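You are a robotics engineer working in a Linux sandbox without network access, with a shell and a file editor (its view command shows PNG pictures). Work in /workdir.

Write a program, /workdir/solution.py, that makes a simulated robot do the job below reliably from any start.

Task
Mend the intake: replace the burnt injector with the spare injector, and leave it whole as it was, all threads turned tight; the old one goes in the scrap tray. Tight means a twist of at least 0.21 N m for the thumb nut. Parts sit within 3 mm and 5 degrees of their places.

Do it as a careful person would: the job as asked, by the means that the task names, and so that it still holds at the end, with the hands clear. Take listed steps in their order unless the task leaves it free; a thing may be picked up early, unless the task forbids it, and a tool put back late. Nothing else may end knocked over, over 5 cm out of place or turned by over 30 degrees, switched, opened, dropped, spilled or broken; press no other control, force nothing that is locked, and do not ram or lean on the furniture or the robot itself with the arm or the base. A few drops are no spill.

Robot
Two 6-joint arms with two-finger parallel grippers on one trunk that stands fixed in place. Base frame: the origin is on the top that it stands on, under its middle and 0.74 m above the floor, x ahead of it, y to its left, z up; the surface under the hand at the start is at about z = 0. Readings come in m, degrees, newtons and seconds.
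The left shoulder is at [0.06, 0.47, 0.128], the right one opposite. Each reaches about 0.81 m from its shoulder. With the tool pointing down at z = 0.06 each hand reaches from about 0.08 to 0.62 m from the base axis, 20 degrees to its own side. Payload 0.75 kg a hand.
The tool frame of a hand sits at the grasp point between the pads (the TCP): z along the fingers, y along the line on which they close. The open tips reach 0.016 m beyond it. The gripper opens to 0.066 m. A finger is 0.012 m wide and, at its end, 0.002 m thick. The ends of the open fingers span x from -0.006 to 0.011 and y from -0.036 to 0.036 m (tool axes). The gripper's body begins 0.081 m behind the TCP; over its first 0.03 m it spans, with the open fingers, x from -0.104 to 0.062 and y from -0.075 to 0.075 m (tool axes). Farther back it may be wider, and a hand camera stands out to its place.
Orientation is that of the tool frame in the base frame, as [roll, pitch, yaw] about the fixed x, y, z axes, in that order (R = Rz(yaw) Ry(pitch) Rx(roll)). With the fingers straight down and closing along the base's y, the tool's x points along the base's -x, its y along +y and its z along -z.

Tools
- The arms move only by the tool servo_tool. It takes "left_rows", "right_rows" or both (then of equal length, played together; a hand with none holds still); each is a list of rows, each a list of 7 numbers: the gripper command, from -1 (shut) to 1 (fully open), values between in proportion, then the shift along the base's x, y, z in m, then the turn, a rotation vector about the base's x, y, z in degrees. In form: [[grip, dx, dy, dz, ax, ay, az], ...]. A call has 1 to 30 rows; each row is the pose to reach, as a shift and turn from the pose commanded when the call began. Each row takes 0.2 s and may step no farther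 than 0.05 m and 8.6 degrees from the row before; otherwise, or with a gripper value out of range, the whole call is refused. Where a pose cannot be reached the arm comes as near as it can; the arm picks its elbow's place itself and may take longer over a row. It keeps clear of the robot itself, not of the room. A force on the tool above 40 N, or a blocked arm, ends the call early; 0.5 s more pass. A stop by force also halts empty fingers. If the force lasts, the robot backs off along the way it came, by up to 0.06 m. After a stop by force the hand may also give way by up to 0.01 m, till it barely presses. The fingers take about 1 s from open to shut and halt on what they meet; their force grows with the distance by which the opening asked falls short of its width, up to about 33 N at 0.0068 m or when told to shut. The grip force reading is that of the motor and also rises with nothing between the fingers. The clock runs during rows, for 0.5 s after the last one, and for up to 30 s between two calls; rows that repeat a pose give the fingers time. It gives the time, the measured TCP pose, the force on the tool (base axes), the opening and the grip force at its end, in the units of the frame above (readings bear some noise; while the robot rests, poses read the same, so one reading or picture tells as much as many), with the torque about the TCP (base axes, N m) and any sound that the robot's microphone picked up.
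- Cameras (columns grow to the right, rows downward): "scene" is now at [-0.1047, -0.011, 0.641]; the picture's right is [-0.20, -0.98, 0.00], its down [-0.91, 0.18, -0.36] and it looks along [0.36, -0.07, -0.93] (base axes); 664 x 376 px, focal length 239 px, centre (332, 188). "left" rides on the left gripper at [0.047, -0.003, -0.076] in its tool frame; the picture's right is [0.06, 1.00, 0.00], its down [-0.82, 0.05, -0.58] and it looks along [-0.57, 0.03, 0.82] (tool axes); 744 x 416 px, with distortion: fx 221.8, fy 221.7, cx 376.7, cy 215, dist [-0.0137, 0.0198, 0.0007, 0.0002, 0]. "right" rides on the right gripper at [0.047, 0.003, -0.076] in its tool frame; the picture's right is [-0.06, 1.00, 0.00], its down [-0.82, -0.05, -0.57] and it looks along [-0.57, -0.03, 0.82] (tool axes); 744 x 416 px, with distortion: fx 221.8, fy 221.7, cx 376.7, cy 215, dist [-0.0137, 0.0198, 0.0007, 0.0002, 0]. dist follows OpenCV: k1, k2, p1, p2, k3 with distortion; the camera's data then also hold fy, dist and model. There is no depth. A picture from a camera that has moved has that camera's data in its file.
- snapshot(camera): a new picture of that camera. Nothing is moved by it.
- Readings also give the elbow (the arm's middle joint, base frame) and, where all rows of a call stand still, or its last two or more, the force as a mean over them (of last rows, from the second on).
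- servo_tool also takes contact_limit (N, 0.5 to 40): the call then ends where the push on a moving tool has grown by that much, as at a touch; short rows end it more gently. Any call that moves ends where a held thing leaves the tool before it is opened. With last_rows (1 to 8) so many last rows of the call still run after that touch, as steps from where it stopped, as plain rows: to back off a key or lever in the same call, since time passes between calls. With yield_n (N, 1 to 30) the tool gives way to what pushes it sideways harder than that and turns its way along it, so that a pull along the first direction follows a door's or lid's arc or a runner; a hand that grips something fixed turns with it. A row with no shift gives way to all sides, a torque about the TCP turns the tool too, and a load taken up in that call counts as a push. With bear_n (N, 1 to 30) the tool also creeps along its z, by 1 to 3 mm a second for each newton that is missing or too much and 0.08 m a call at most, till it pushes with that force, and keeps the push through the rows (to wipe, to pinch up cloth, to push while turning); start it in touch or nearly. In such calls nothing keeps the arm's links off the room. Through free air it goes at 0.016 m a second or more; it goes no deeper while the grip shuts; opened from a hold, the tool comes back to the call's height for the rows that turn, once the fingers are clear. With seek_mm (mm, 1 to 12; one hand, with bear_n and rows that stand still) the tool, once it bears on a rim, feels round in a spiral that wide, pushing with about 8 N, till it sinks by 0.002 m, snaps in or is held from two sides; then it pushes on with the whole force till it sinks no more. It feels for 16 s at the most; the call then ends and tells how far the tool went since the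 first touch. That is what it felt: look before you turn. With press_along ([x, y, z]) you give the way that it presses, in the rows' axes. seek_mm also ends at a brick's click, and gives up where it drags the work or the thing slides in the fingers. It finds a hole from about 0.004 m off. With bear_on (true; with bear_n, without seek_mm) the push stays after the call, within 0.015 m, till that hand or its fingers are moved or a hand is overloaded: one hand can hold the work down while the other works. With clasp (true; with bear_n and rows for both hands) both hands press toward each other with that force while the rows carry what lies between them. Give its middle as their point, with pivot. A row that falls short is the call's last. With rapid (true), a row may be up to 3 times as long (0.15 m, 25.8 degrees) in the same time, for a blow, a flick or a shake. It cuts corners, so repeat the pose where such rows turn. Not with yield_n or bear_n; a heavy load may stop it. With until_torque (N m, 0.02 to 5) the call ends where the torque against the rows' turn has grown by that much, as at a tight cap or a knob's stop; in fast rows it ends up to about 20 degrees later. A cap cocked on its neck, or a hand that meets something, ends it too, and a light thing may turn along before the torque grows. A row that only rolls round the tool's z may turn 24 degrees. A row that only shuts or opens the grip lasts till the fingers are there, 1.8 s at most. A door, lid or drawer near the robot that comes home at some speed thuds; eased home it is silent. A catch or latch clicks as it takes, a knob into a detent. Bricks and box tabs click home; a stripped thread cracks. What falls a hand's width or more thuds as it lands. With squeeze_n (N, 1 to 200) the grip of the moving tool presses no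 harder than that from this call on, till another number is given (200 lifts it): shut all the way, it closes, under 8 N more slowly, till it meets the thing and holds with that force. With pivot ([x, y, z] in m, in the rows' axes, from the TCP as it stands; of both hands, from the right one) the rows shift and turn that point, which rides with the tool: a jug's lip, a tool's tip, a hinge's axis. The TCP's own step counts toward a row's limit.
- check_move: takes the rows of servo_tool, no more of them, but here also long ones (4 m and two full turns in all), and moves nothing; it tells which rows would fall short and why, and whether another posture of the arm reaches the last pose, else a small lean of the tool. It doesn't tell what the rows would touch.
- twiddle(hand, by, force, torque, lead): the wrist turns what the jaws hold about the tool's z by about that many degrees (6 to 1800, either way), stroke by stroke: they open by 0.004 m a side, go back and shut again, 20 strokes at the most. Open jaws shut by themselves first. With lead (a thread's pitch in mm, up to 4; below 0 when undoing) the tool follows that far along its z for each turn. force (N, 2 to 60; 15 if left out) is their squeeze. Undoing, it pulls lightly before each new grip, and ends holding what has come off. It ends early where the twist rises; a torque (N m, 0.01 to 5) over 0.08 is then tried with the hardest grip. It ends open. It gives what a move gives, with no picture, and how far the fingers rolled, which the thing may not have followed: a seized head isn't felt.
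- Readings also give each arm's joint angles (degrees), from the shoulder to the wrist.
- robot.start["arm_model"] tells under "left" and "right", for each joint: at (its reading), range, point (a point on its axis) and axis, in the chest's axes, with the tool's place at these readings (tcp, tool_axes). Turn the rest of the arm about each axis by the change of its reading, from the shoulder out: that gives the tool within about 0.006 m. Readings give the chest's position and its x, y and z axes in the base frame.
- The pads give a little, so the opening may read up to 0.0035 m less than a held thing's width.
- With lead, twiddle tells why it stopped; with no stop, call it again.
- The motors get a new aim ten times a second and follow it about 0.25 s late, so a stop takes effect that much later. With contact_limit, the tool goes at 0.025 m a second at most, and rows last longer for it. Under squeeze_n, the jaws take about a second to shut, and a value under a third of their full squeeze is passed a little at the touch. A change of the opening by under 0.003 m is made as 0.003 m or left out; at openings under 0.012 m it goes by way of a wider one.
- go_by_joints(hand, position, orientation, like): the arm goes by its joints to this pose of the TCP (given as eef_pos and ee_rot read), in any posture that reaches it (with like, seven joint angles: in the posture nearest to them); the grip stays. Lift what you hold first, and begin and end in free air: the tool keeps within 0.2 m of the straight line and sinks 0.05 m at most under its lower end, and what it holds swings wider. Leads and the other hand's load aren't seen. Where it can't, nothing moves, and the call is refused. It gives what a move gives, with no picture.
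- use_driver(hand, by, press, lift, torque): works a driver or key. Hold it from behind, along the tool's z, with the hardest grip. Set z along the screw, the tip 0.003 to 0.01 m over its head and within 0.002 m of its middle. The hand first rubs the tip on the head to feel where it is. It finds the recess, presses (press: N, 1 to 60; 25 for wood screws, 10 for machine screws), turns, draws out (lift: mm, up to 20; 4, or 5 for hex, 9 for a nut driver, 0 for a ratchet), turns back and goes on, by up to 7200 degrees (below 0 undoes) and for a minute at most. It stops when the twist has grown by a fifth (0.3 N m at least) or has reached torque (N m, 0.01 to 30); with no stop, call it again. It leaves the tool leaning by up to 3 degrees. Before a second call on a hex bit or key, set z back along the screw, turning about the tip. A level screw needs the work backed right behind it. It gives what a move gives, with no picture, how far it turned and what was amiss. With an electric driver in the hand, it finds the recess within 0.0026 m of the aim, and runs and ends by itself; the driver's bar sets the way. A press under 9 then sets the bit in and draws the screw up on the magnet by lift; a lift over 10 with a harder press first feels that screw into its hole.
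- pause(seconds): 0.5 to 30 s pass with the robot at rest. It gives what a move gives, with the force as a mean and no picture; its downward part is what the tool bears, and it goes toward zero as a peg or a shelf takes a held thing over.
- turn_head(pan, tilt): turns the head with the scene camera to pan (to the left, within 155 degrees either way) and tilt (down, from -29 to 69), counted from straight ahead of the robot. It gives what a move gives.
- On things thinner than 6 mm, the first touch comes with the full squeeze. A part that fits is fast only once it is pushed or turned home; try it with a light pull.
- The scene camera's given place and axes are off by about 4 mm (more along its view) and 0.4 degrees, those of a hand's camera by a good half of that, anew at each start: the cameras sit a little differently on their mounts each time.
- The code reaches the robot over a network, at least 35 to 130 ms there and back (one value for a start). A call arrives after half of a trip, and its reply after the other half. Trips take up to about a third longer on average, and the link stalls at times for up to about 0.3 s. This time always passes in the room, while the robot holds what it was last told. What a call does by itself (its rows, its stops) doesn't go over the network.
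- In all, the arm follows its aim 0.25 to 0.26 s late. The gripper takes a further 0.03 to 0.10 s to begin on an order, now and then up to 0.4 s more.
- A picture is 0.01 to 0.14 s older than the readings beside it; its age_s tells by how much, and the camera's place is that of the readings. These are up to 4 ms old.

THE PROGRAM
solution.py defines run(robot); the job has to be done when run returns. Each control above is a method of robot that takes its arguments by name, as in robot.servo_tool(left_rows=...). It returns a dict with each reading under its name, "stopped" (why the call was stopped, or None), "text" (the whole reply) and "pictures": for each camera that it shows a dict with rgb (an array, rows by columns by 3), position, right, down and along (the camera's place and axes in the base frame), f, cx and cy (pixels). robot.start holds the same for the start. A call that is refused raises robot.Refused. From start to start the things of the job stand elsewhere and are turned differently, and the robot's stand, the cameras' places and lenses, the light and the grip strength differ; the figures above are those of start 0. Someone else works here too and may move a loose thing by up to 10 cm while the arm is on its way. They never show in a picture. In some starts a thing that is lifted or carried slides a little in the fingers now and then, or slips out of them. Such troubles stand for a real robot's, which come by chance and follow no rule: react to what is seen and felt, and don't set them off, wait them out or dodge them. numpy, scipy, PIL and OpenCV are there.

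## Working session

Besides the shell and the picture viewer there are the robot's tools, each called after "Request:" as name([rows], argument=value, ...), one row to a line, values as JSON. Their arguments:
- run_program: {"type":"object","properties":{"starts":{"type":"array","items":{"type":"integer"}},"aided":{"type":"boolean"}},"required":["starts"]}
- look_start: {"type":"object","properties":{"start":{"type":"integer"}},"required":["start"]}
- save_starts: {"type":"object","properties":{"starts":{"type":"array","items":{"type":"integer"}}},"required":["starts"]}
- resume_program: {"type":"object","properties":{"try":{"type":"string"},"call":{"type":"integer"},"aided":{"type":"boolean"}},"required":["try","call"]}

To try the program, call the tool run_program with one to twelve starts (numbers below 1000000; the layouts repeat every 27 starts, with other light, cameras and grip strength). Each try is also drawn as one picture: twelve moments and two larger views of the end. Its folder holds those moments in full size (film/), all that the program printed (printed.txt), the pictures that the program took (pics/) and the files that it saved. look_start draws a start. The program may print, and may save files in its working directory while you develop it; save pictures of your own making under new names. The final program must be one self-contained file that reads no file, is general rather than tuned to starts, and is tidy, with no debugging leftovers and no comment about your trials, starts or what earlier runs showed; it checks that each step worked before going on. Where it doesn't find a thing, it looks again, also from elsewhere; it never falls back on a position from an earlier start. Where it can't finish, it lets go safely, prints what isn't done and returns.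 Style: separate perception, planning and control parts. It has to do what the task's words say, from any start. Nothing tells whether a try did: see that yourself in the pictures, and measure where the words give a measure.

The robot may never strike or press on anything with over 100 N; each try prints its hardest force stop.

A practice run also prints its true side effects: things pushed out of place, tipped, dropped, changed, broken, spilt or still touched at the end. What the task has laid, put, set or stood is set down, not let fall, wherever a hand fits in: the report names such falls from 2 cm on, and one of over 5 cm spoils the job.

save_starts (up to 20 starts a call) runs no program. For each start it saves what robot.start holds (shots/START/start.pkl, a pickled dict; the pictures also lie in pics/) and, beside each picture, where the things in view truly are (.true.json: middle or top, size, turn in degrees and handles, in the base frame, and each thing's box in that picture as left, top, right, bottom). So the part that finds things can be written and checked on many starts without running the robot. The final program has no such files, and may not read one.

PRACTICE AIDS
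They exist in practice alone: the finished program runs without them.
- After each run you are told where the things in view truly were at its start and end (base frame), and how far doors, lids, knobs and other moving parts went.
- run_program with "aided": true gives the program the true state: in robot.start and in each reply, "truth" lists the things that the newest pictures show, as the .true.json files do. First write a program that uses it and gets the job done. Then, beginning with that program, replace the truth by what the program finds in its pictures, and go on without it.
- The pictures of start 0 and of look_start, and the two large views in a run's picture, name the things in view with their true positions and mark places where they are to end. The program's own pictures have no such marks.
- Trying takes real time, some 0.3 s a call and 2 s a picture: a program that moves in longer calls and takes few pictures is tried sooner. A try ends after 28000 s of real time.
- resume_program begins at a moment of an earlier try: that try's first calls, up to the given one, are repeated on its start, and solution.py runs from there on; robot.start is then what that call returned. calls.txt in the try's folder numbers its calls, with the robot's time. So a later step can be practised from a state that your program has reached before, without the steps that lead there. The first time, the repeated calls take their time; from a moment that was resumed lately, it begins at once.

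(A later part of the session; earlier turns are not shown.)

View /tmp/m0.png

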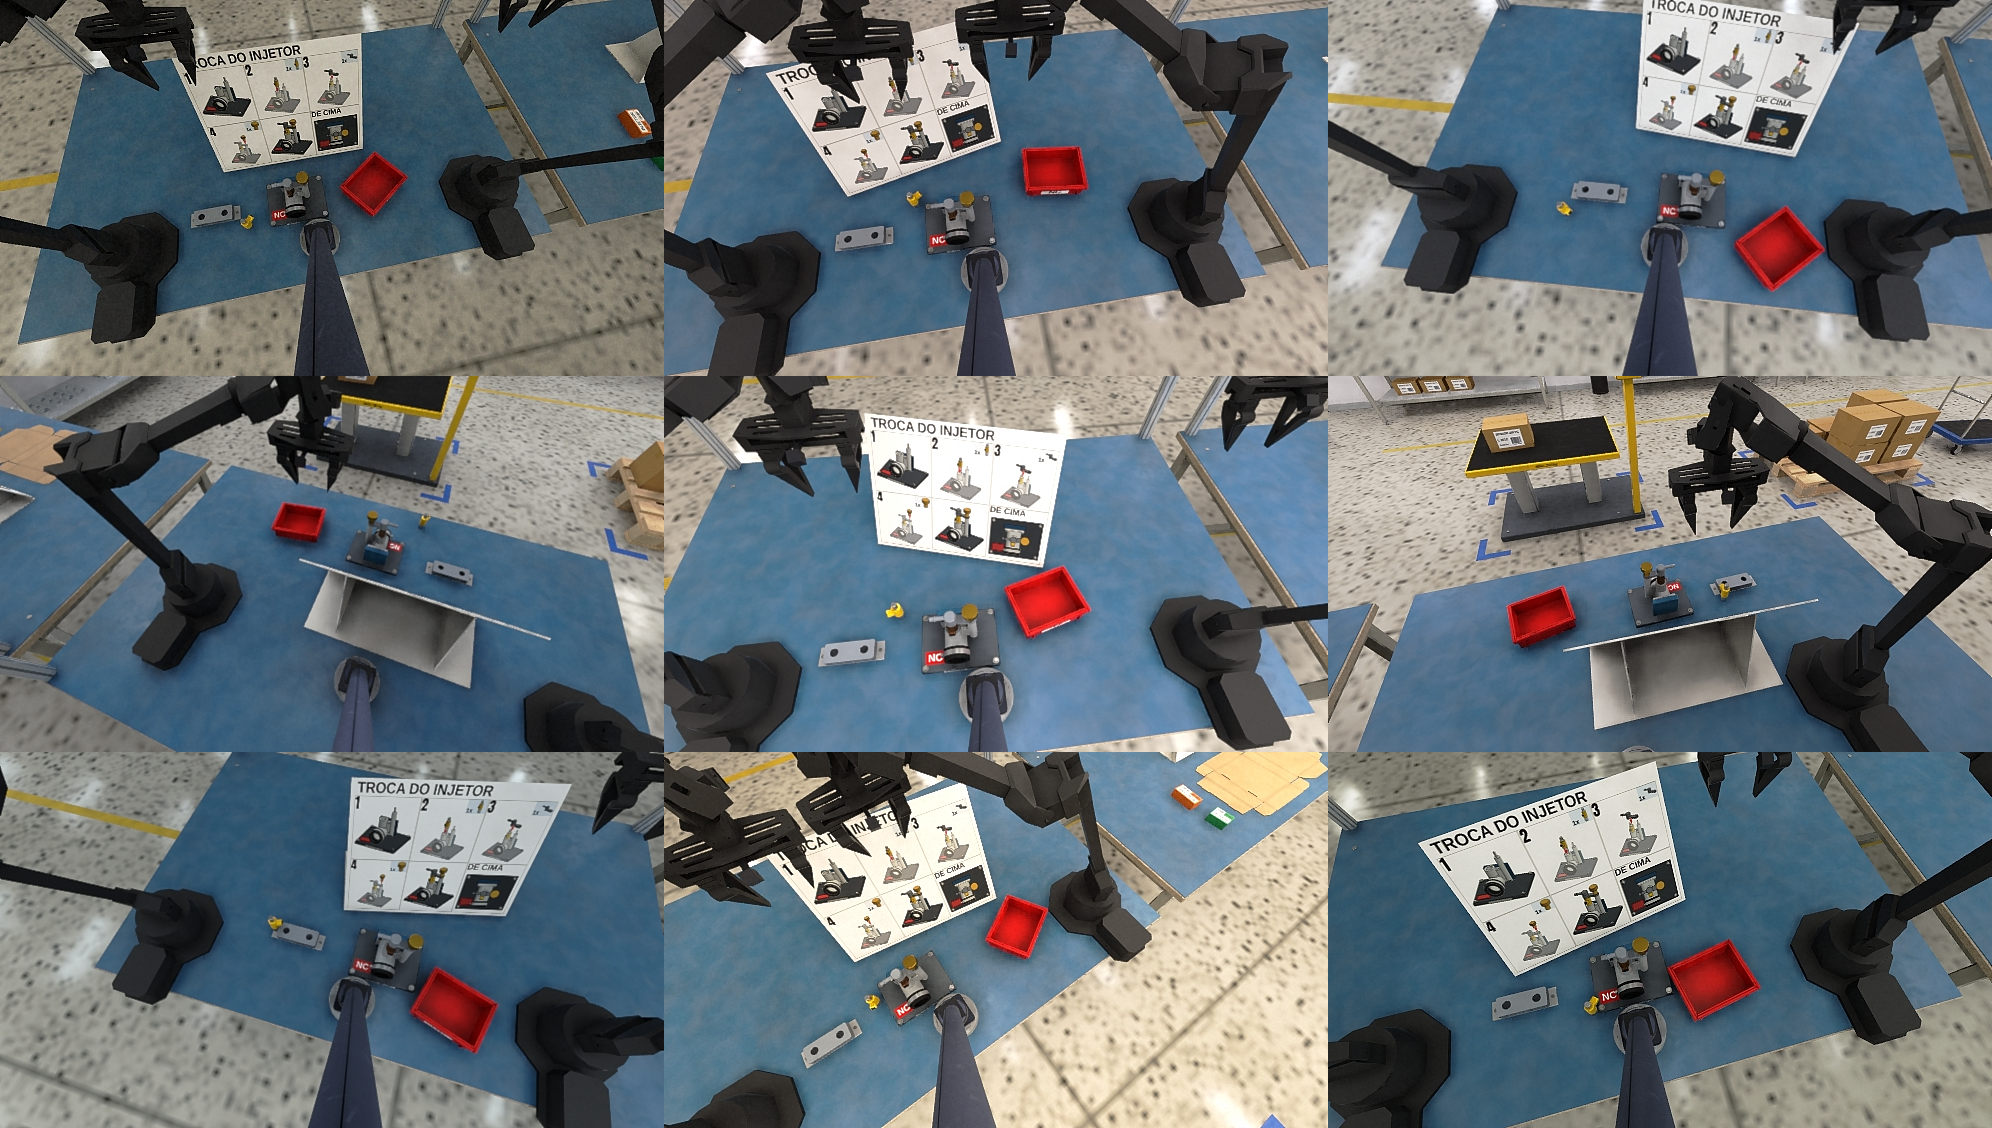

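View /tmp/m1.png

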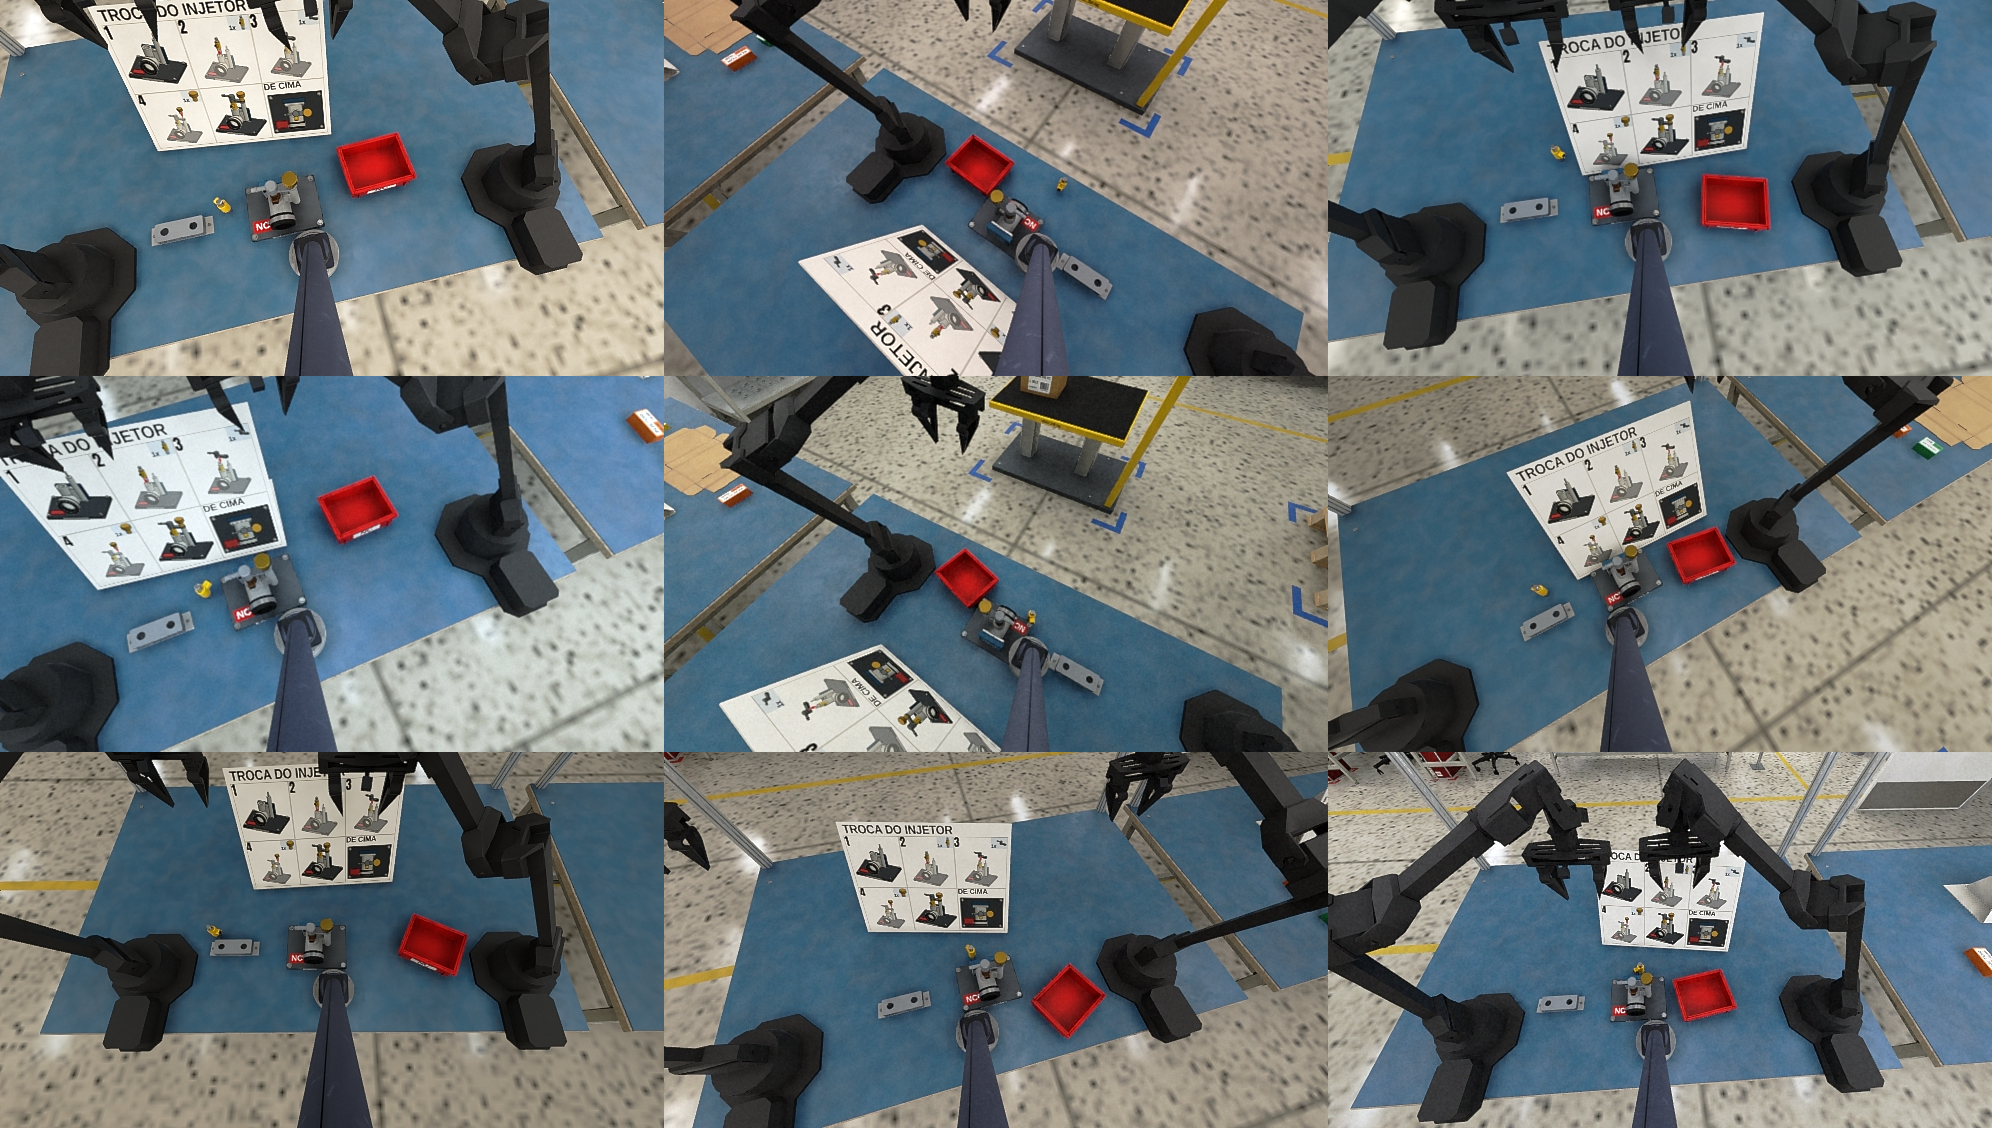

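View /tmp/m2.png

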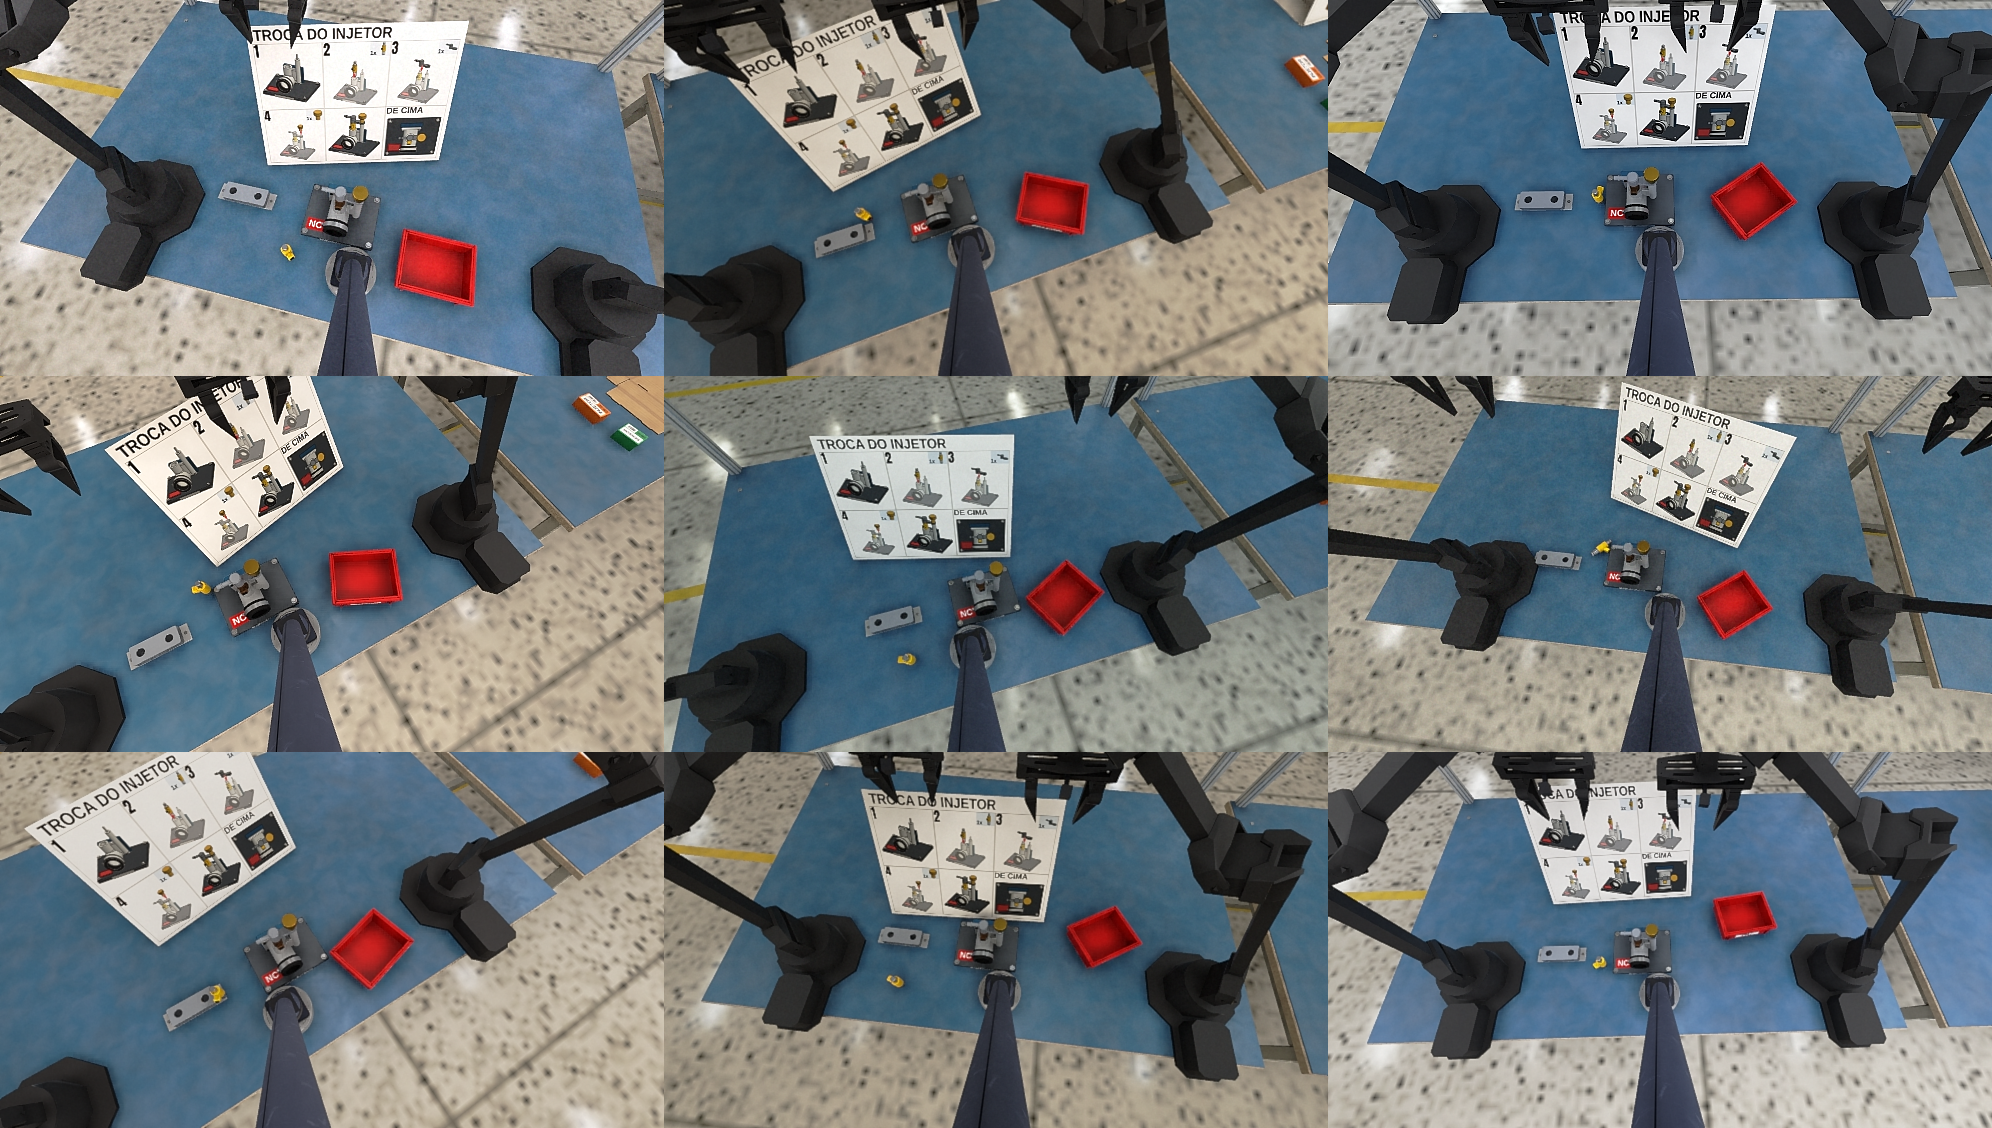

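```bash
mkdir -p /workdir/dev && cd /workdir/dev && cat > explib.py <<'EOF'
import numpy as np, pickle, os, time
from scipy.spatial.transform import Rotation as Rot

def rpy(r): return Rot.from_euler('xyz', r, degrees=True).as_matrix()
def rv(v): return Rot.from_rotvec(v, degrees=True).as_matrix()
def vec(R): return Rot.from_matrix(R).as_rotvec(degrees=True)
def down(yaw): return rv([0,0,yaw]) @ np.diag([-1.,1,-1])
LOG=[]
class Arm:
    def __init__(s, robot, hand):
        s.r=robot; s.h=hand; s.last=robot.start; s.grip=1.0
        s.cp=s.p.copy(); s.cR=s.R.copy()
    @property
    def p(s): return np.array(s.last[s.h+'_eef_pos'])
    @property
    def R(s): return rpy(s.last[s.h+'_ee_rot'])
    def show(s,tag=''):
        l=s.last;h=s.h
        print(tag,'t',l['time_s'],'p',l[h+'_eef_pos'],'rot',l[h+'_ee_rot'],'F',l[h+'_wrist_force'],'T',l[h+'_torque'],'op',l[h+'_opening'],l[h+'_finger_force'],'q',l[h+'_joint angles'],'stop',l['stopped'], 'lag',np.round((s.p-s.cp)*1000,1),np.round(vec(s.R@s.cR.T),1))
    def rows(s, rows, **kw):
        s.last=s.r.servo_tool(**{s.h+'_rows':[[float(x) for x in r] for r in rows]},**kw)
        s.cp=s.cp+np.array(rows[-1][1:4]); s.cR=rv(rows[-1][4:7])@s.cR
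        return s.last
    def move(s, p, R=None, step=0.03, ang=7, **kw):
        R=s.cR if R is None else R
        p=np.array(p,float)
        while True:
            d=p-s.cp; w=vec(R@s.cR.T)
            n=int(np.ceil(max(np.linalg.norm(d)/step,np.linalg.norm(w)/ang,1)))
            m=min(n,30)
            s.rows([[s.grip,*(d*k/n),*(w*k/n)] for k in range(1,m+1)],**kw)
            if n==m or s.last['stopped']: return s.last
    def snap(s,name,cam=None):
        r=s.r.snapshot(camera=cam or s.h)
        pic=dict(r['pictures'][cam or s.h])
        pic={k:pic[k] for k in pic}
        LOG.append(dict(name=name,pic=pic,read={k:v for k,v in s.last.items() if k not in('pictures',)},truth=r.get('truth')))
        pickle.dump(LOG,open('log.pkl','wb'))
        return r
EOF
cat > e1.py <<'EOF'
def run(robot):
    print(os.getcwd(), os.listdir('.'))
    a=Arm(robot,'left')
    r=a.move([0.2,0.2,0.31],down(0)); a.show('m')
    print(r['text']); print(r.keys(), r['pictures'].keys() if 'pictures' in r else None)
    r=a.snap('a'); print(r['text']); print(r.keys())
    for yaw,p in [(0,[0.15,0.05,0.26]),(0,[0.14,0.05,0.20]),(-45,[0.14,0.03,0.20]),(-90,[0.12,0.02,0.20]),(-135,[0.11,0.03,0.2]),(-180,[0.11,0.04,0.2]),(-90,[0.12,0.12,0.2]),(-90,[0.12,0.12,0.15])]:
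        a.move(p,down(yaw)); a.show(str(yaw)); a.snap('v%d'%yaw)
    a.snap('scene','scene')
    a.move([0.12,0.15,0.25],down(-90))
    for tilt,p in [(30,[0.12,0.09,0.12]),(55,[0.12,0.11,0.09]),(75,[0.12,0.11,0.08])]:
        R=rv([-tilt,0,0])@down(-90)
        a.move(a.cp+[0,0.03,0],R)
        a.move(p,R); a.show('tilt%d'%tilt); a.snap('t%d'%tilt); a.snap('scene','scene')
EOF
cat explib.py e1.py > ../solution.py
```

```text
(no output)
```

Request:
run_program(starts=[4], aided=true)

```text
start 4: the program ran to its end; ended at 27 s after 32 calls; force stops 0; side effects: none; picture: runs/003_start4/film.png
truly, at the start (base frame, m): spare injector middle [0.188, 0.178, 0.034], turned -153.0 degrees; fuel cap middle [0.12, 0.045, 0.133], turned -90.0 degrees; thumb nut middle [0.12, 0.014, 0.143], turned -90.0 degrees; burnt injector middle [0.113, 0.05, 0.1], turned -90.0 degrees; intake scrap top [0.179, -0.149, 0.004], turned -74.0 degrees; injector change leaflet middle [0.43, 0.01, 0.133], turned -106.0 degrees
truly, at the end (base frame, m): spare injector middle [0.188, 0.178, 0.034], turned -153.0 degrees; fuel cap middle [0.12, 0.045, 0.133], turned -90.0 degrees; thumb nut middle [0.12, 0.014, 0.143], turned -90.0 degrees; burnt injector middle [0.113, 0.05, 0.1], turned -90.0 degrees; intake scrap top [0.179, -0.149, 0.004], turned -74.0 degrees; scrap tray middle [0.179, -0.149, 0.023], turned -74.0 degrees; injector change leaflet middle [0.43, 0.01, 0.133], turned -106.0 degrees
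ight_elbow', "left joints allow a turn about the tool's z of", 'chest position', 'chest axes', 'head pan, tilt', 'truth', 'pictures']) dict_keys([])
taken
dict_keys(['stopped', 'text', 'taken', 'truth', 'pictures'])
0 t 3.2 p [0.1491, 0.0529, 0.258] rot [179.5, 0.3, -180.0] F [-1.1, 7.1, -4.0] T [-0.01, 0.0, -0.07] op 0.066 0.1 q [78.1, 14.6, 0.0, 65.0, -0.3, 100.9, 77.9] stop None lag [-0.9  2.9 -2. ] [ 0.5 -0.3  0. ]
0 t 4.4 p [0.1415, 0.0499, 0.1945] rot [179.0, 0.2, -179.9] F [2.0, -7.1, 1.5] T [0.04, 0.04, -0.06] op 0.066 0.1 q [79.2, 14.2, 0.0, 77.7, -0.4, 89.0, 79.3] stop None lag [ 1.5 -0.1 -5.5] [ 1.  -0.2  0.1]
-45 t 6.5 p [0.1404, 0.0342, 0.1978] rot [-179.9, -0.3, 135.8] F [-0.9, 6.8, -2.1] T [0.04, 0.01, 0.06] op 0.066 0.1 q [79.4, 16.9, 0.0, 73.2, 0.3, 90.2, 35.1] stop None lag [ 0.4  4.2 -2.2] [0.1 0.3 0.8]
-90 t 8.5 p [0.1212, 0.0235, 0.1986] rot [-179.1, -0.7, 90.6] F [-1.1, 7.1, -1.5] T [0.08, 0.06, 0.06] op 0.066 0.1 q [81.9, 18.9, 0.0, 70.0, 0.8, 91.9, -7.5] stop None lag [ 1.2  3.5 -1.4] [0.7 0.9 0.6]
-135 t 10.5 p [0.1115, 0.0293, 0.1926] rot [-177.8, -0.5, 45.6] F [1.5, -7.0, 1.6] T [0.01, 0.05, 0.09] op 0.066 0.1 q [82.9, 18.3, 0.0, 72.1, 0.9, 91.7, -51.5] stop None lag [ 1.5 -0.7 -7.4] [1.9 1.2 0.6]
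-180 t 12.5 p [0.1114, 0.0396, 0.1931] rot [-177.4, 0.8, 0.9] F [0.4, -6.7, 1.1] T [-0.02, 0.02, 0.02] op 0.066 0.0 q [83.0, 16.6, 0.0, 74.6, 0.5, 91.5, -96.2] stop None lag [ 1.4 -0.4 -6.9] [2.6 0.8 0.9]
-90 t 15.8 p [0.1175, 0.1191, 0.1977] rot [-179.0, -0.8, 89.2] F [1.0, -5.7, 2.0] T [0.04, 0.04, -0.02] op 0.066 0.1 q [80.2, 0.2, 0.0, 95.6, 0.8, 85.1, -10.7] stop None lag [-2.5 -0.9 -2.3] [ 0.8  1.  -0.8]
-90 t 16.8 p [0.1176, 0.1209, 0.1546] rot [-179.3, 0.3, 89.6] F [-0.3, -0.9, 1.6] T [0.05, 0.03, -0.07] op 0.066 0.0 q [80.2, 0.6, 0.0, 103.5, 0.8, 75.8, -10.4] stop None lag [-2.4  0.9  4.6] [-0.3  0.7 -0.4]
tilt30 t 21.6 p [0.1201, 0.0924, 0.1244] rot [-179.3, 29.9, 90.3] F [0.0, 0.4, 2.3] T [0.08, -0.05, 0.04] op 0.066 0.1 q [77.4, -7.9, 0.0, 124.9, 12.2, 34.5, -20.9] stop None lag [0.1 2.4 4.4] [ 0.1  0.6 -0. ]
tilt55 t 24.1 p [0.1215, 0.1127, 0.0946] rot [-179.4, 54.9, 90.1] F [0.4, -0.6, 2.7] T [0.07, 0.0, 0.04] op 0.066 0.1 q [72.0, -10.3, 0.0, 148.7, 127.1, 19.1, -139.3] stop None lag [1.5 2.7 4.6] [ 0.1  0.3 -0.4]
tilt75 t 26.4 p [0.1188, 0.1159, 0.0814] rot [-177.2, 74.5, 92.0] F [0.5, 3.1, 3.1] T [0.11, 0.07, 0.0] op 0.066 0.1 q [69.0, 5.0, 0.0, 158.0, 155.2, 58.9, -172.0] stop None lag [-1.2  5.9  1.4] [ 0.5  0.7 -0.7]
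```

```bash
cd /workdir/runs/003_start4; ls . pics film; head -c 2500 printed.txt; cat calls.txt | head -8 | cut -c1-300
```

```text
.:
calls.txt
film
film.png
log.pkl
pics
printed.txt
solution.py

film:
00_0s.png
01_6s.png
02_6s.png
03_13s.png
04_17s.png
05_17s.png
06_22s.png
07_22s.png
08_24s.png
09_27s.png
10_27s.png
11_27s.png

pics:
000_left.json
000_left.png
000_right.json
000_right.png
000_scene.json
000_scene.png
002_left.json
002_left.png
004_left.json
004_left.png
006_left.json
006_left.png
009_left.json
009_left.png
011_left.json
011_left.png
013_left.json
013_left.png
016_left.json
016_left.png
018_left.json
018_left.png
020_left.json
020_left.png
021_scene.json
021_scene.png
025_left.json
025_left.png
026_scene.json
026_scene.png
029_left.json
029_left.png
030_scene.json
030_scene.png
033_left.json
033_left.png
034_scene.json
034_scene.png
/workdir/runs/003_start4 ['.link', 'solution.py', 'printed.txt', 'pics']
m t 1.4 p [0.202, 0.198, 0.3096] rot [179.8, 0.0, 180.0] F [1.3, -3.3, 2.6] T [0.02, 0.06, -0.08] op 0.066 0.1 q [62.5, -8.0, 0.0, 83.3, 0.0, 104.9, 62.4] stop None lag [ 2.  -2.  -0.4] [ 0.2  0.  -0. ]
time_s: 1.4
left_eef_pos: [0.202, 0.198, 0.3096]
left_ee_rot: [179.8, 0.0, 180.0]
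left_wrist_force: [1.3, -3.3, 2.6]
left_torque: [0.02, 0.06, -0.08]
left_opening: 0.066
left_finger_force: 0.1
left_joint angles: [62.5, -8.0, 0.0, 83.3, 0.0, 104.9, 62.4]
left_elbow: [0.068, 0.4551, 0.433]
right_eef_pos: [0.301, -0.4705, 0.3242]
right_ee_rot: [179.9, -0.8, -179.9]
right_wrist_force: [0.5, -0.1, 0.0]
right_torque: [0.03, 0.03, 0.0]
right_opening: 0.066
right_finger_force: 0.1
right_joint angles: [-0.2, -19.0, 0.0, 91.0, 0.1, 108.9, -0.3]
right_elbow: [0.019, -0.47, 0.431]
left joints allow a turn about the tool's z of: [230.0, -110.0]
chest position: [0.0, 0.0, 0.1281]
chest axes: [[1.0, 0.0, 0.0], [0.0, 1.0, 0.0], [0.0, 0.0, 1.0]]
head pan, tilt: [-6.8, 58.7]
dict_keys(['stopped', 'text', 'time_s', 'left_eef_pos', 'left_ee_rot', 'left_wrist_force', 'left_torque', 'left_opening', 'left_finger_force', 'left_joint angles', 'left_elbow', 'right_eef_pos', 'right_ee_rot', 'right_wrist_force', 'right_torque', 'right_opening', 'right_finger_force', 'right_joint angles', 'right_elbow', "left joints allow a turn about the tool's z of", 'chest position', 'chest axes', 'head pan, tilt', 'truth', 'pictures']) dict_keys([])
taken
dict_keys(['stopped', 'text', 'taken', 'truth', 'pictures'])
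0 t 3.2 p [0.1491, 0.0529, 0.258] rot [179.5, 0.3, -180.0] F [-1.1, 7.1, -4.0] T [-0.01, 0.0, -0.07] op 0.066 0.1 q [78.1, 14.6, 0.0, 65.0, -0.3, 100.9, 77.9] stop None lag [-0.9  2.9 -2. ] [ 0.5 -0.3  0. ]
0 t 4.4 p [0.1415, 0.0499, 0.1945] rot [179.0, 0.2, -179.9] F [2.0, -7.1, 1.5] T [0.04, 0.04, -0.06] op 0.066 0.1 q [79.2, 14.2, 0.0, 77.7, -0.4, 89.0, 79.3] stop None lag [ 1.5 -0.1 -5.5] [ 1.  -0.2  0.1]
-45 t 6.5 p [0.1404, 0.0342, 0.1978] rot [-179.9, -0.3, 135.8] F [-0.9, 6.8, -2.1] T [0.04, 0.01, 0.06] op 0.066 0.1 q [79.4, 16.9, 0.0, 73.2, 0.3, 90.2, 35.1] stop None lag [ 0.4  4.2 -2.2] [0.1 0.3 0.8]
-90 t 8.5 p [0.1212, 0.0235, 0.1986] rot [-179.1, -0.7, 90.6] F [-1.1, 7.1, -1.5] T [0.08, 0.06, 0.06] op 0.066 0.1 q [81.9, 18.9, 0.0, 70.0, 0.8, 91.9, -7.5] stop None lag [ 1.2  3.5 -1.4] [0.7 0.9 0.6]
-135 t 10.5 p [0.1115, 0.0293, 0.1926] rot [-177.8, -0.5, 45.6] F [1.5, -7.0, 1.6] T [0.01, 0.05, 0.09] op 1 1.4 s servo_tool
2 1.4 s snapshot
3 3.2 s servo_tool
4 3.3 s snapshot
5 4.4 s servo_tool
6 4.5 s snapshot
7 6.5 s servo_tool
8 6.5 s snapshot
```

View /workdir/runs/003_start4/film.png

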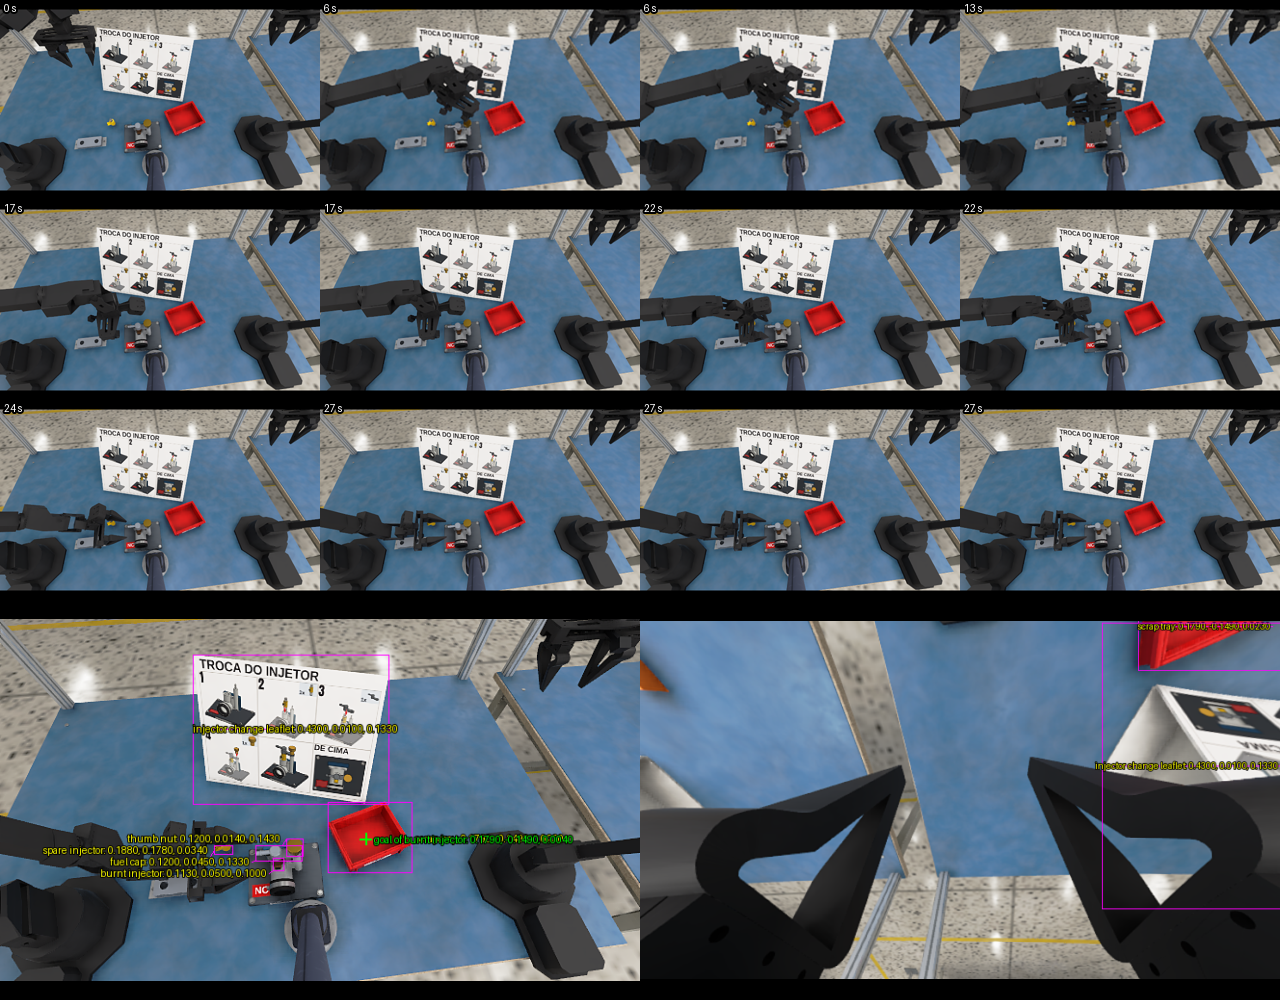

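```bash
cd /workdir; cat > dev/mont.py <<'EOF'
import sys
from PIL import Image, ImageDraw
def mont(files,out,cols=2,crop=None,scale=1.0):
    ims=[]
    for f in files:
        im=Image.open(f).convert('RGB') if isinstance(f,str) else Image.fromarray(f)
        if crop: im=im.crop(crop)
        if scale!=1: im=im.resize((int(im.width*scale),int(im.height*scale)),Image.BICUBIC)
        if isinstance(f,str): ImageDraw.Draw(im).text((3,3),f.split('/')[-1],fill=(255,255,0))
        ims.append(im)
    w=max(i.width for i in ims);h=max(i.height for i in ims)
    M=Image.new('RGB',(w*cols,h*((len(ims)+cols-1)//cols)))
    for k,i in enumerate(ims): M.paste(i,(w*(k%cols),h*(k//cols)))
    M.save(out)
if __name__=='__main__':
    cols=int(sys.argv[1]); crop=None if sys.argv[2]=='-' else tuple(map(int,sys.argv[2].split(',')))
    mont(sys.argv[4:],'/tmp/m.png',cols,crop,float(sys.argv[3]))
EOF
cd runs/003_start4/pics; python3 /workdir/dev/mont.py 3 200,0,560,260 1.8 006_left.png 009_left.png 011_left.png 016_left.png 025_left.png 033_left.png
```

```text
(no output)
```

View /tmp/m.png

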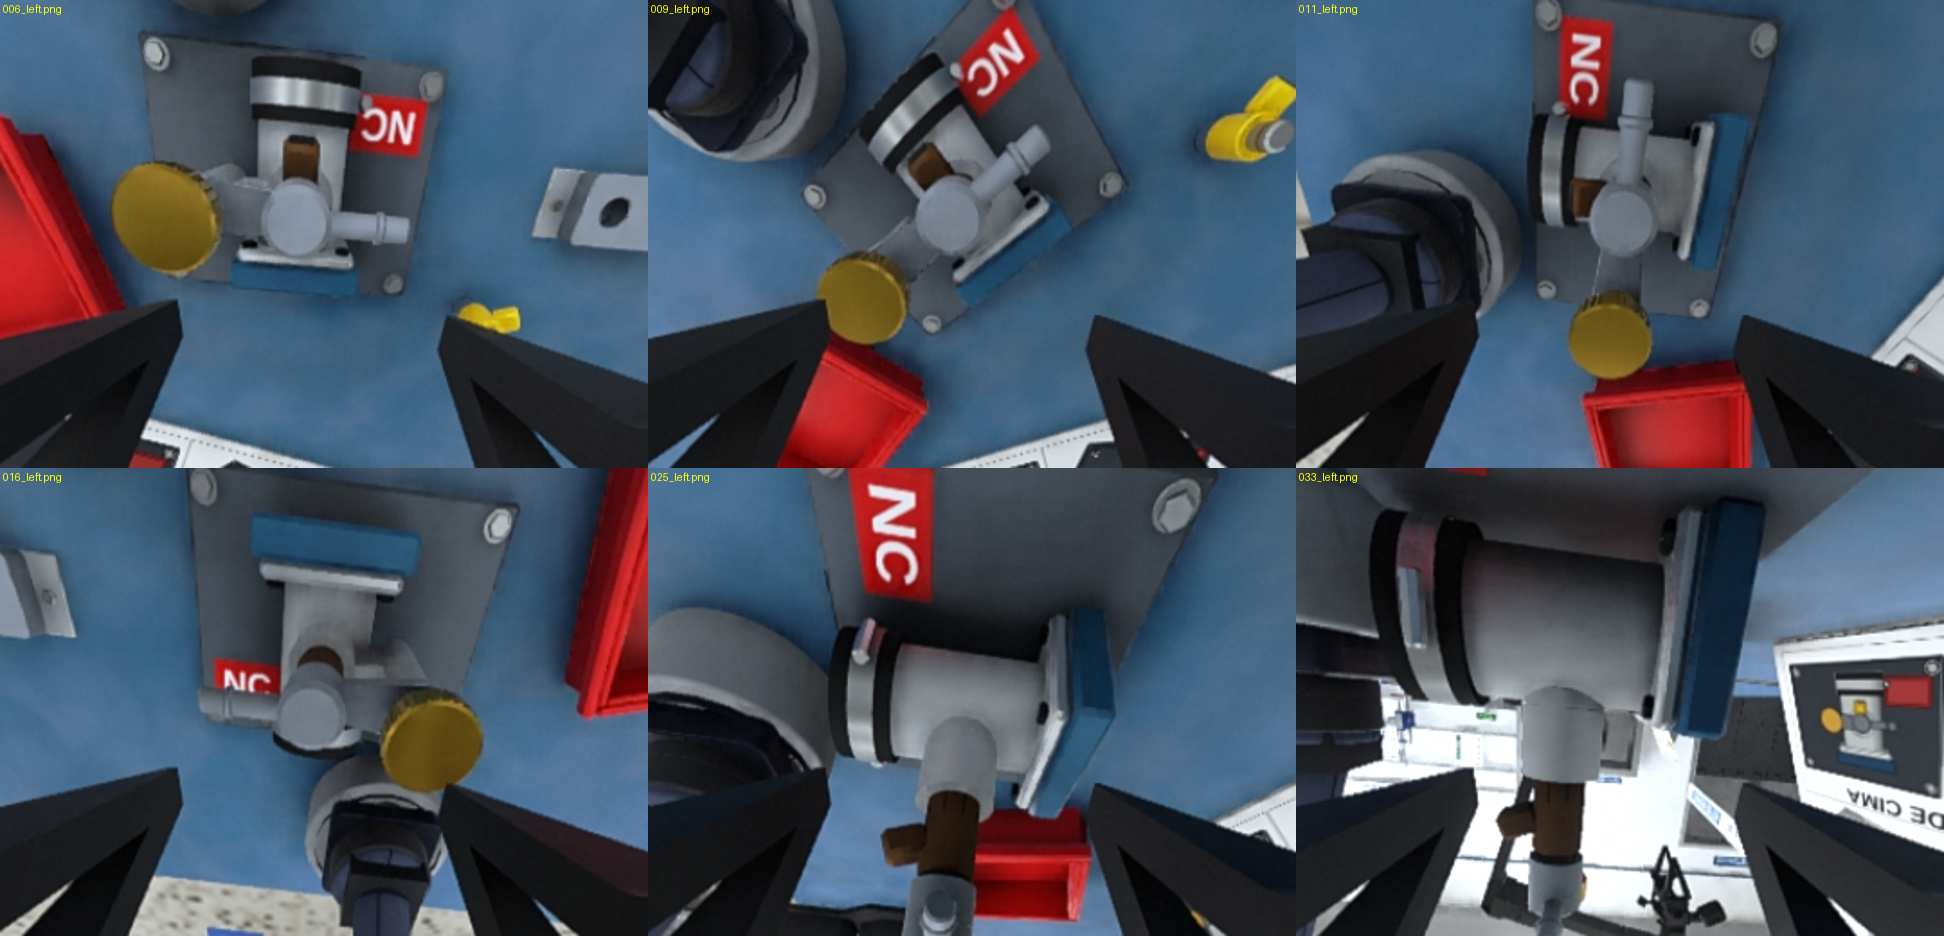

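```bash
cd /workdir/dev; cat > e2.py <<'EOF'
def run(robot):
    a=Arm(robot,'left')
    a.move([0.2,0.2,0.31],down(0))
    # leaflet
    for p,R in [([0.29,0.05,0.26],down(-16)),([0.30,-0.03,0.2],down(-16))]:
        a.move(p,R); a.snap('leaf')
    a.move([0.22,0.05,0.28],down(0))
    a.move([0.22,0.05,0.28],down(-90))
    a.move([0.22,0.05,0.28],down(-170))
    # camera on +x side of tool, looking back at the intake
    for tilt,p in [(20,[0.16,0.04,0.2]),(35,[0.17,0.04,0.17]),(50,[0.175,0.04,0.15])]:
        R=rv([0,tilt,0])@down(-180)
        a.move(p,R); a.show('tilt%d'%tilt); a.snap('t%d'%tilt)
    a.move([0.2,0.1,0.28],down(-180))
    a.move([0.2,0.2,0.28],down(-90))
    a.move([0.188,0.19,0.10],down(-90)); a.snap('spare')
    a.move([0.188,0.2,0.25],down(-90))
    a.move([0.22,0.2,0.25],down(0))
    a.move([0.22,0.18,0.10],down(0)); a.snap('spare')
    a.move([0.15,0.24,0.10],down(0)); a.snap('rest')
    a.move([0.12,0.24,0.07],down(0)); a.snap('rest')
    a.move([0.2,0.2,0.2],down(0))
    a.move([0.2,0.2,0.2],down(90))
    for tilt,p in [(30,[0.188,0.19,0.1]),(55,[0.188,0.21,0.08]),(55,[0.12,0.11,0.15]),(70,[0.12,0.11,0.13])]:
        R=rv([-tilt,0,0])@down(90)
        a.move(a.cp+[0,0.0,0.03],R)
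        a.move(p,R); a.show('tilt%d'%tilt); a.snap('t%d'%tilt)
EOF
cat explib.py e2.py > ../solution.py
```

```text
(no output)
```

Request:
run_program(starts=[4], aided=true)

```text
start 4: the program ran to its end; ended at 49 s after 40 calls; force stops 0; side effects: none; picture: runs/004_start4/film.png
truly, at the start (base frame, m): spare injector middle [0.188, 0.178, 0.034], turned -153.0 degrees; fuel cap middle [0.12, 0.045, 0.133], turned -90.0 degrees; thumb nut middle [0.12, 0.014, 0.143], turned -90.0 degrees; burnt injector middle [0.113, 0.05, 0.1], turned -90.0 degrees; intake scrap top [0.179, -0.149, 0.004], turned -74.0 degrees; injector change leaflet middle [0.43, 0.01, 0.133], turned -106.0 degrees
truly, at the end (base frame, m): spare injector middle [0.188, 0.178, 0.034], turned -153.0 degrees; fuel cap middle [0.12, 0.045, 0.133], turned -90.0 degrees; thumb nut middle [0.12, 0.014, 0.143], turned -90.0 degrees; burnt injector middle [0.113, 0.05, 0.1], turned -90.0 degrees; intake scrap top [0.179, -0.149, 0.004], turned -74.0 degrees; scrap tray middle [0.179, -0.149, 0.023], turned -74.0 degrees; injector change leaflet middle [0.43, 0.01, 0.133], turned -106.0 degrees
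tilt20 t 14.1 p [0.1565, 0.0594, 0.2141] rot [-177.8, 20.7, 0.7] F [0.5, -3.1, 2.2] T [0.12, -0.07, 0.04] op 0.066 0.1 q [68.2, 18.1, 0.0, 70.6, 18.6, 100.6, -109.6] stop None lag [-3.5 19.4 14.1] [ 2.1  0.7 -0.1]
tilt35 t 15.3 p [0.1672, 0.0605, 0.1863] rot [-178.4, 35.3, 0.6] F [0.3, 0.2, 1.3] T [-0.02, -0.09, 0.08] op 0.066 0.2 q [61.7, 22.9, 0.0, 73.1, 30.6, 101.8, -116.7] stop None lag [-2.8 20.5 16.3] [ 1.3  0.3 -0.3]
tilt50 t 16.5 p [0.1712, 0.0603, 0.165] rot [-177.8, 50.2, 1.0] F [-0.4, 0.6, 1.2] T [0.09, -0.12, 0.05] op 0.066 0.0 q [57.4, 29.4, 0.0, 73.5, 41.3, 106.2, -121.4] stop None lag [-3.8 20.3 15. ] [ 1.4  0.2 -0.7]
tilt30 t 41.2 p [0.1862, 0.2129, 0.1183] rot [-179.5, -28.8, -89.5] F [0.1, -0.6, 1.7] T [0.06, 0.01, 0.06] op 0.066 0.0 q [52.5, -23.7, 0.0, 140.1, 24.9, 42.3, 127.7] stop None lag [-1.8 22.9 18.3] [ 1.2 -0.4  0.7]
tilt55 t 43.7 p [0.1836, 0.2304, 0.0989] rot [-179.2, -53.7, -90.3] F [-0.7, -1.1, 2.5] T [0.07, -0.02, 0.06] op 0.066 0.1 q [32.8, -24.6, 0.0, 158.6, 80.2, 43.1, 60.9] stop None lag [-4.4 20.4 18.9] [ 1.3 -0.5  0.4]
tilt55 t 46.3 p [0.1163, 0.135, 0.1618] rot [-180.0, -53.0, -89.3] F [0.5, 3.3, -1.8] T [0.04, 0.05, -0.08] op 0.066 0.0 q [72.8, -26.6, 0.0, 144.6, 53.0, 16.5, 118.0] stop None lag [-3.7 25.  11.8] [2.  0.  0.7]
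tilt70 t 48.6 p [0.1145, 0.1314, 0.1484] rot [-179.1, -68.5, -90.3] F [-0.7, -1.2, 2.1] T [0.08, -0.01, 0.05] op 0.066 0.1 q [71.1, -21.6, 0.0, 155.4, 140.3, 27.0, 29.3] stop None lag [-5.5 21.4 18.4] [ 1.5 -0.3  0.5]
```

```bash
cd /workdir/runs/004_start4/pics; ls *left.png; python3 -c "
import sys; sys.path.insert(0,'/workdir/dev')
from mont import mont
from PIL import Image
import glob,numpy as np
f=sorted(glob.glob('*left.png'))
mont([np.array(Image.open(x).convert('RGB'))[::-1,::-1] for x in f[1:3]],'/tmp/a.png',1,(50,100,700,416),2)
mont([f[i] for i in (3,4,5,6,7,9,10,11,13)],'/tmp/m.png',3,(220,0,540,240),2)
"; python3 -c "
import pickle
for l in pickle.load(open('../log.pkl','rb')): print(l['name'],l['read']['left_eef_pos'],[x for x in l['read']['text'].split('\n') if x.split(':')[0].split('_')[0].split(' ')[0] not in ('left','right','chest','head','time')])"
```

```text
000_left.png
003_left.png
005_left.png
012_left.png
014_left.png
016_left.png
022_left.png
027_left.png
029_left.png
031_left.png
037_left.png
041_left.png
044_left.png
047_left.png
leaf [0.2859, 0.0503, 0.257] []
leaf [0.2989, -0.0083, 0.2104] []
t20 [0.1565, 0.0594, 0.2141] []
t35 [0.1672, 0.0605, 0.1863] []
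t50 [0.1712, 0.0603, 0.165] []
spare [0.1853, 0.2115, 0.1198] []
spare [0.2187, 0.2025, 0.1192] []
rest [0.1484, 0.2606, 0.1169] []
rest [0.1173, 0.2614, 0.0901] []
t30 [0.1862, 0.2129, 0.1183] []
t55 [0.1836, 0.2304, 0.0989] []
t55 [0.1163, 0.135, 0.1618] []
t70 [0.1145, 0.1314, 0.1484] []
```

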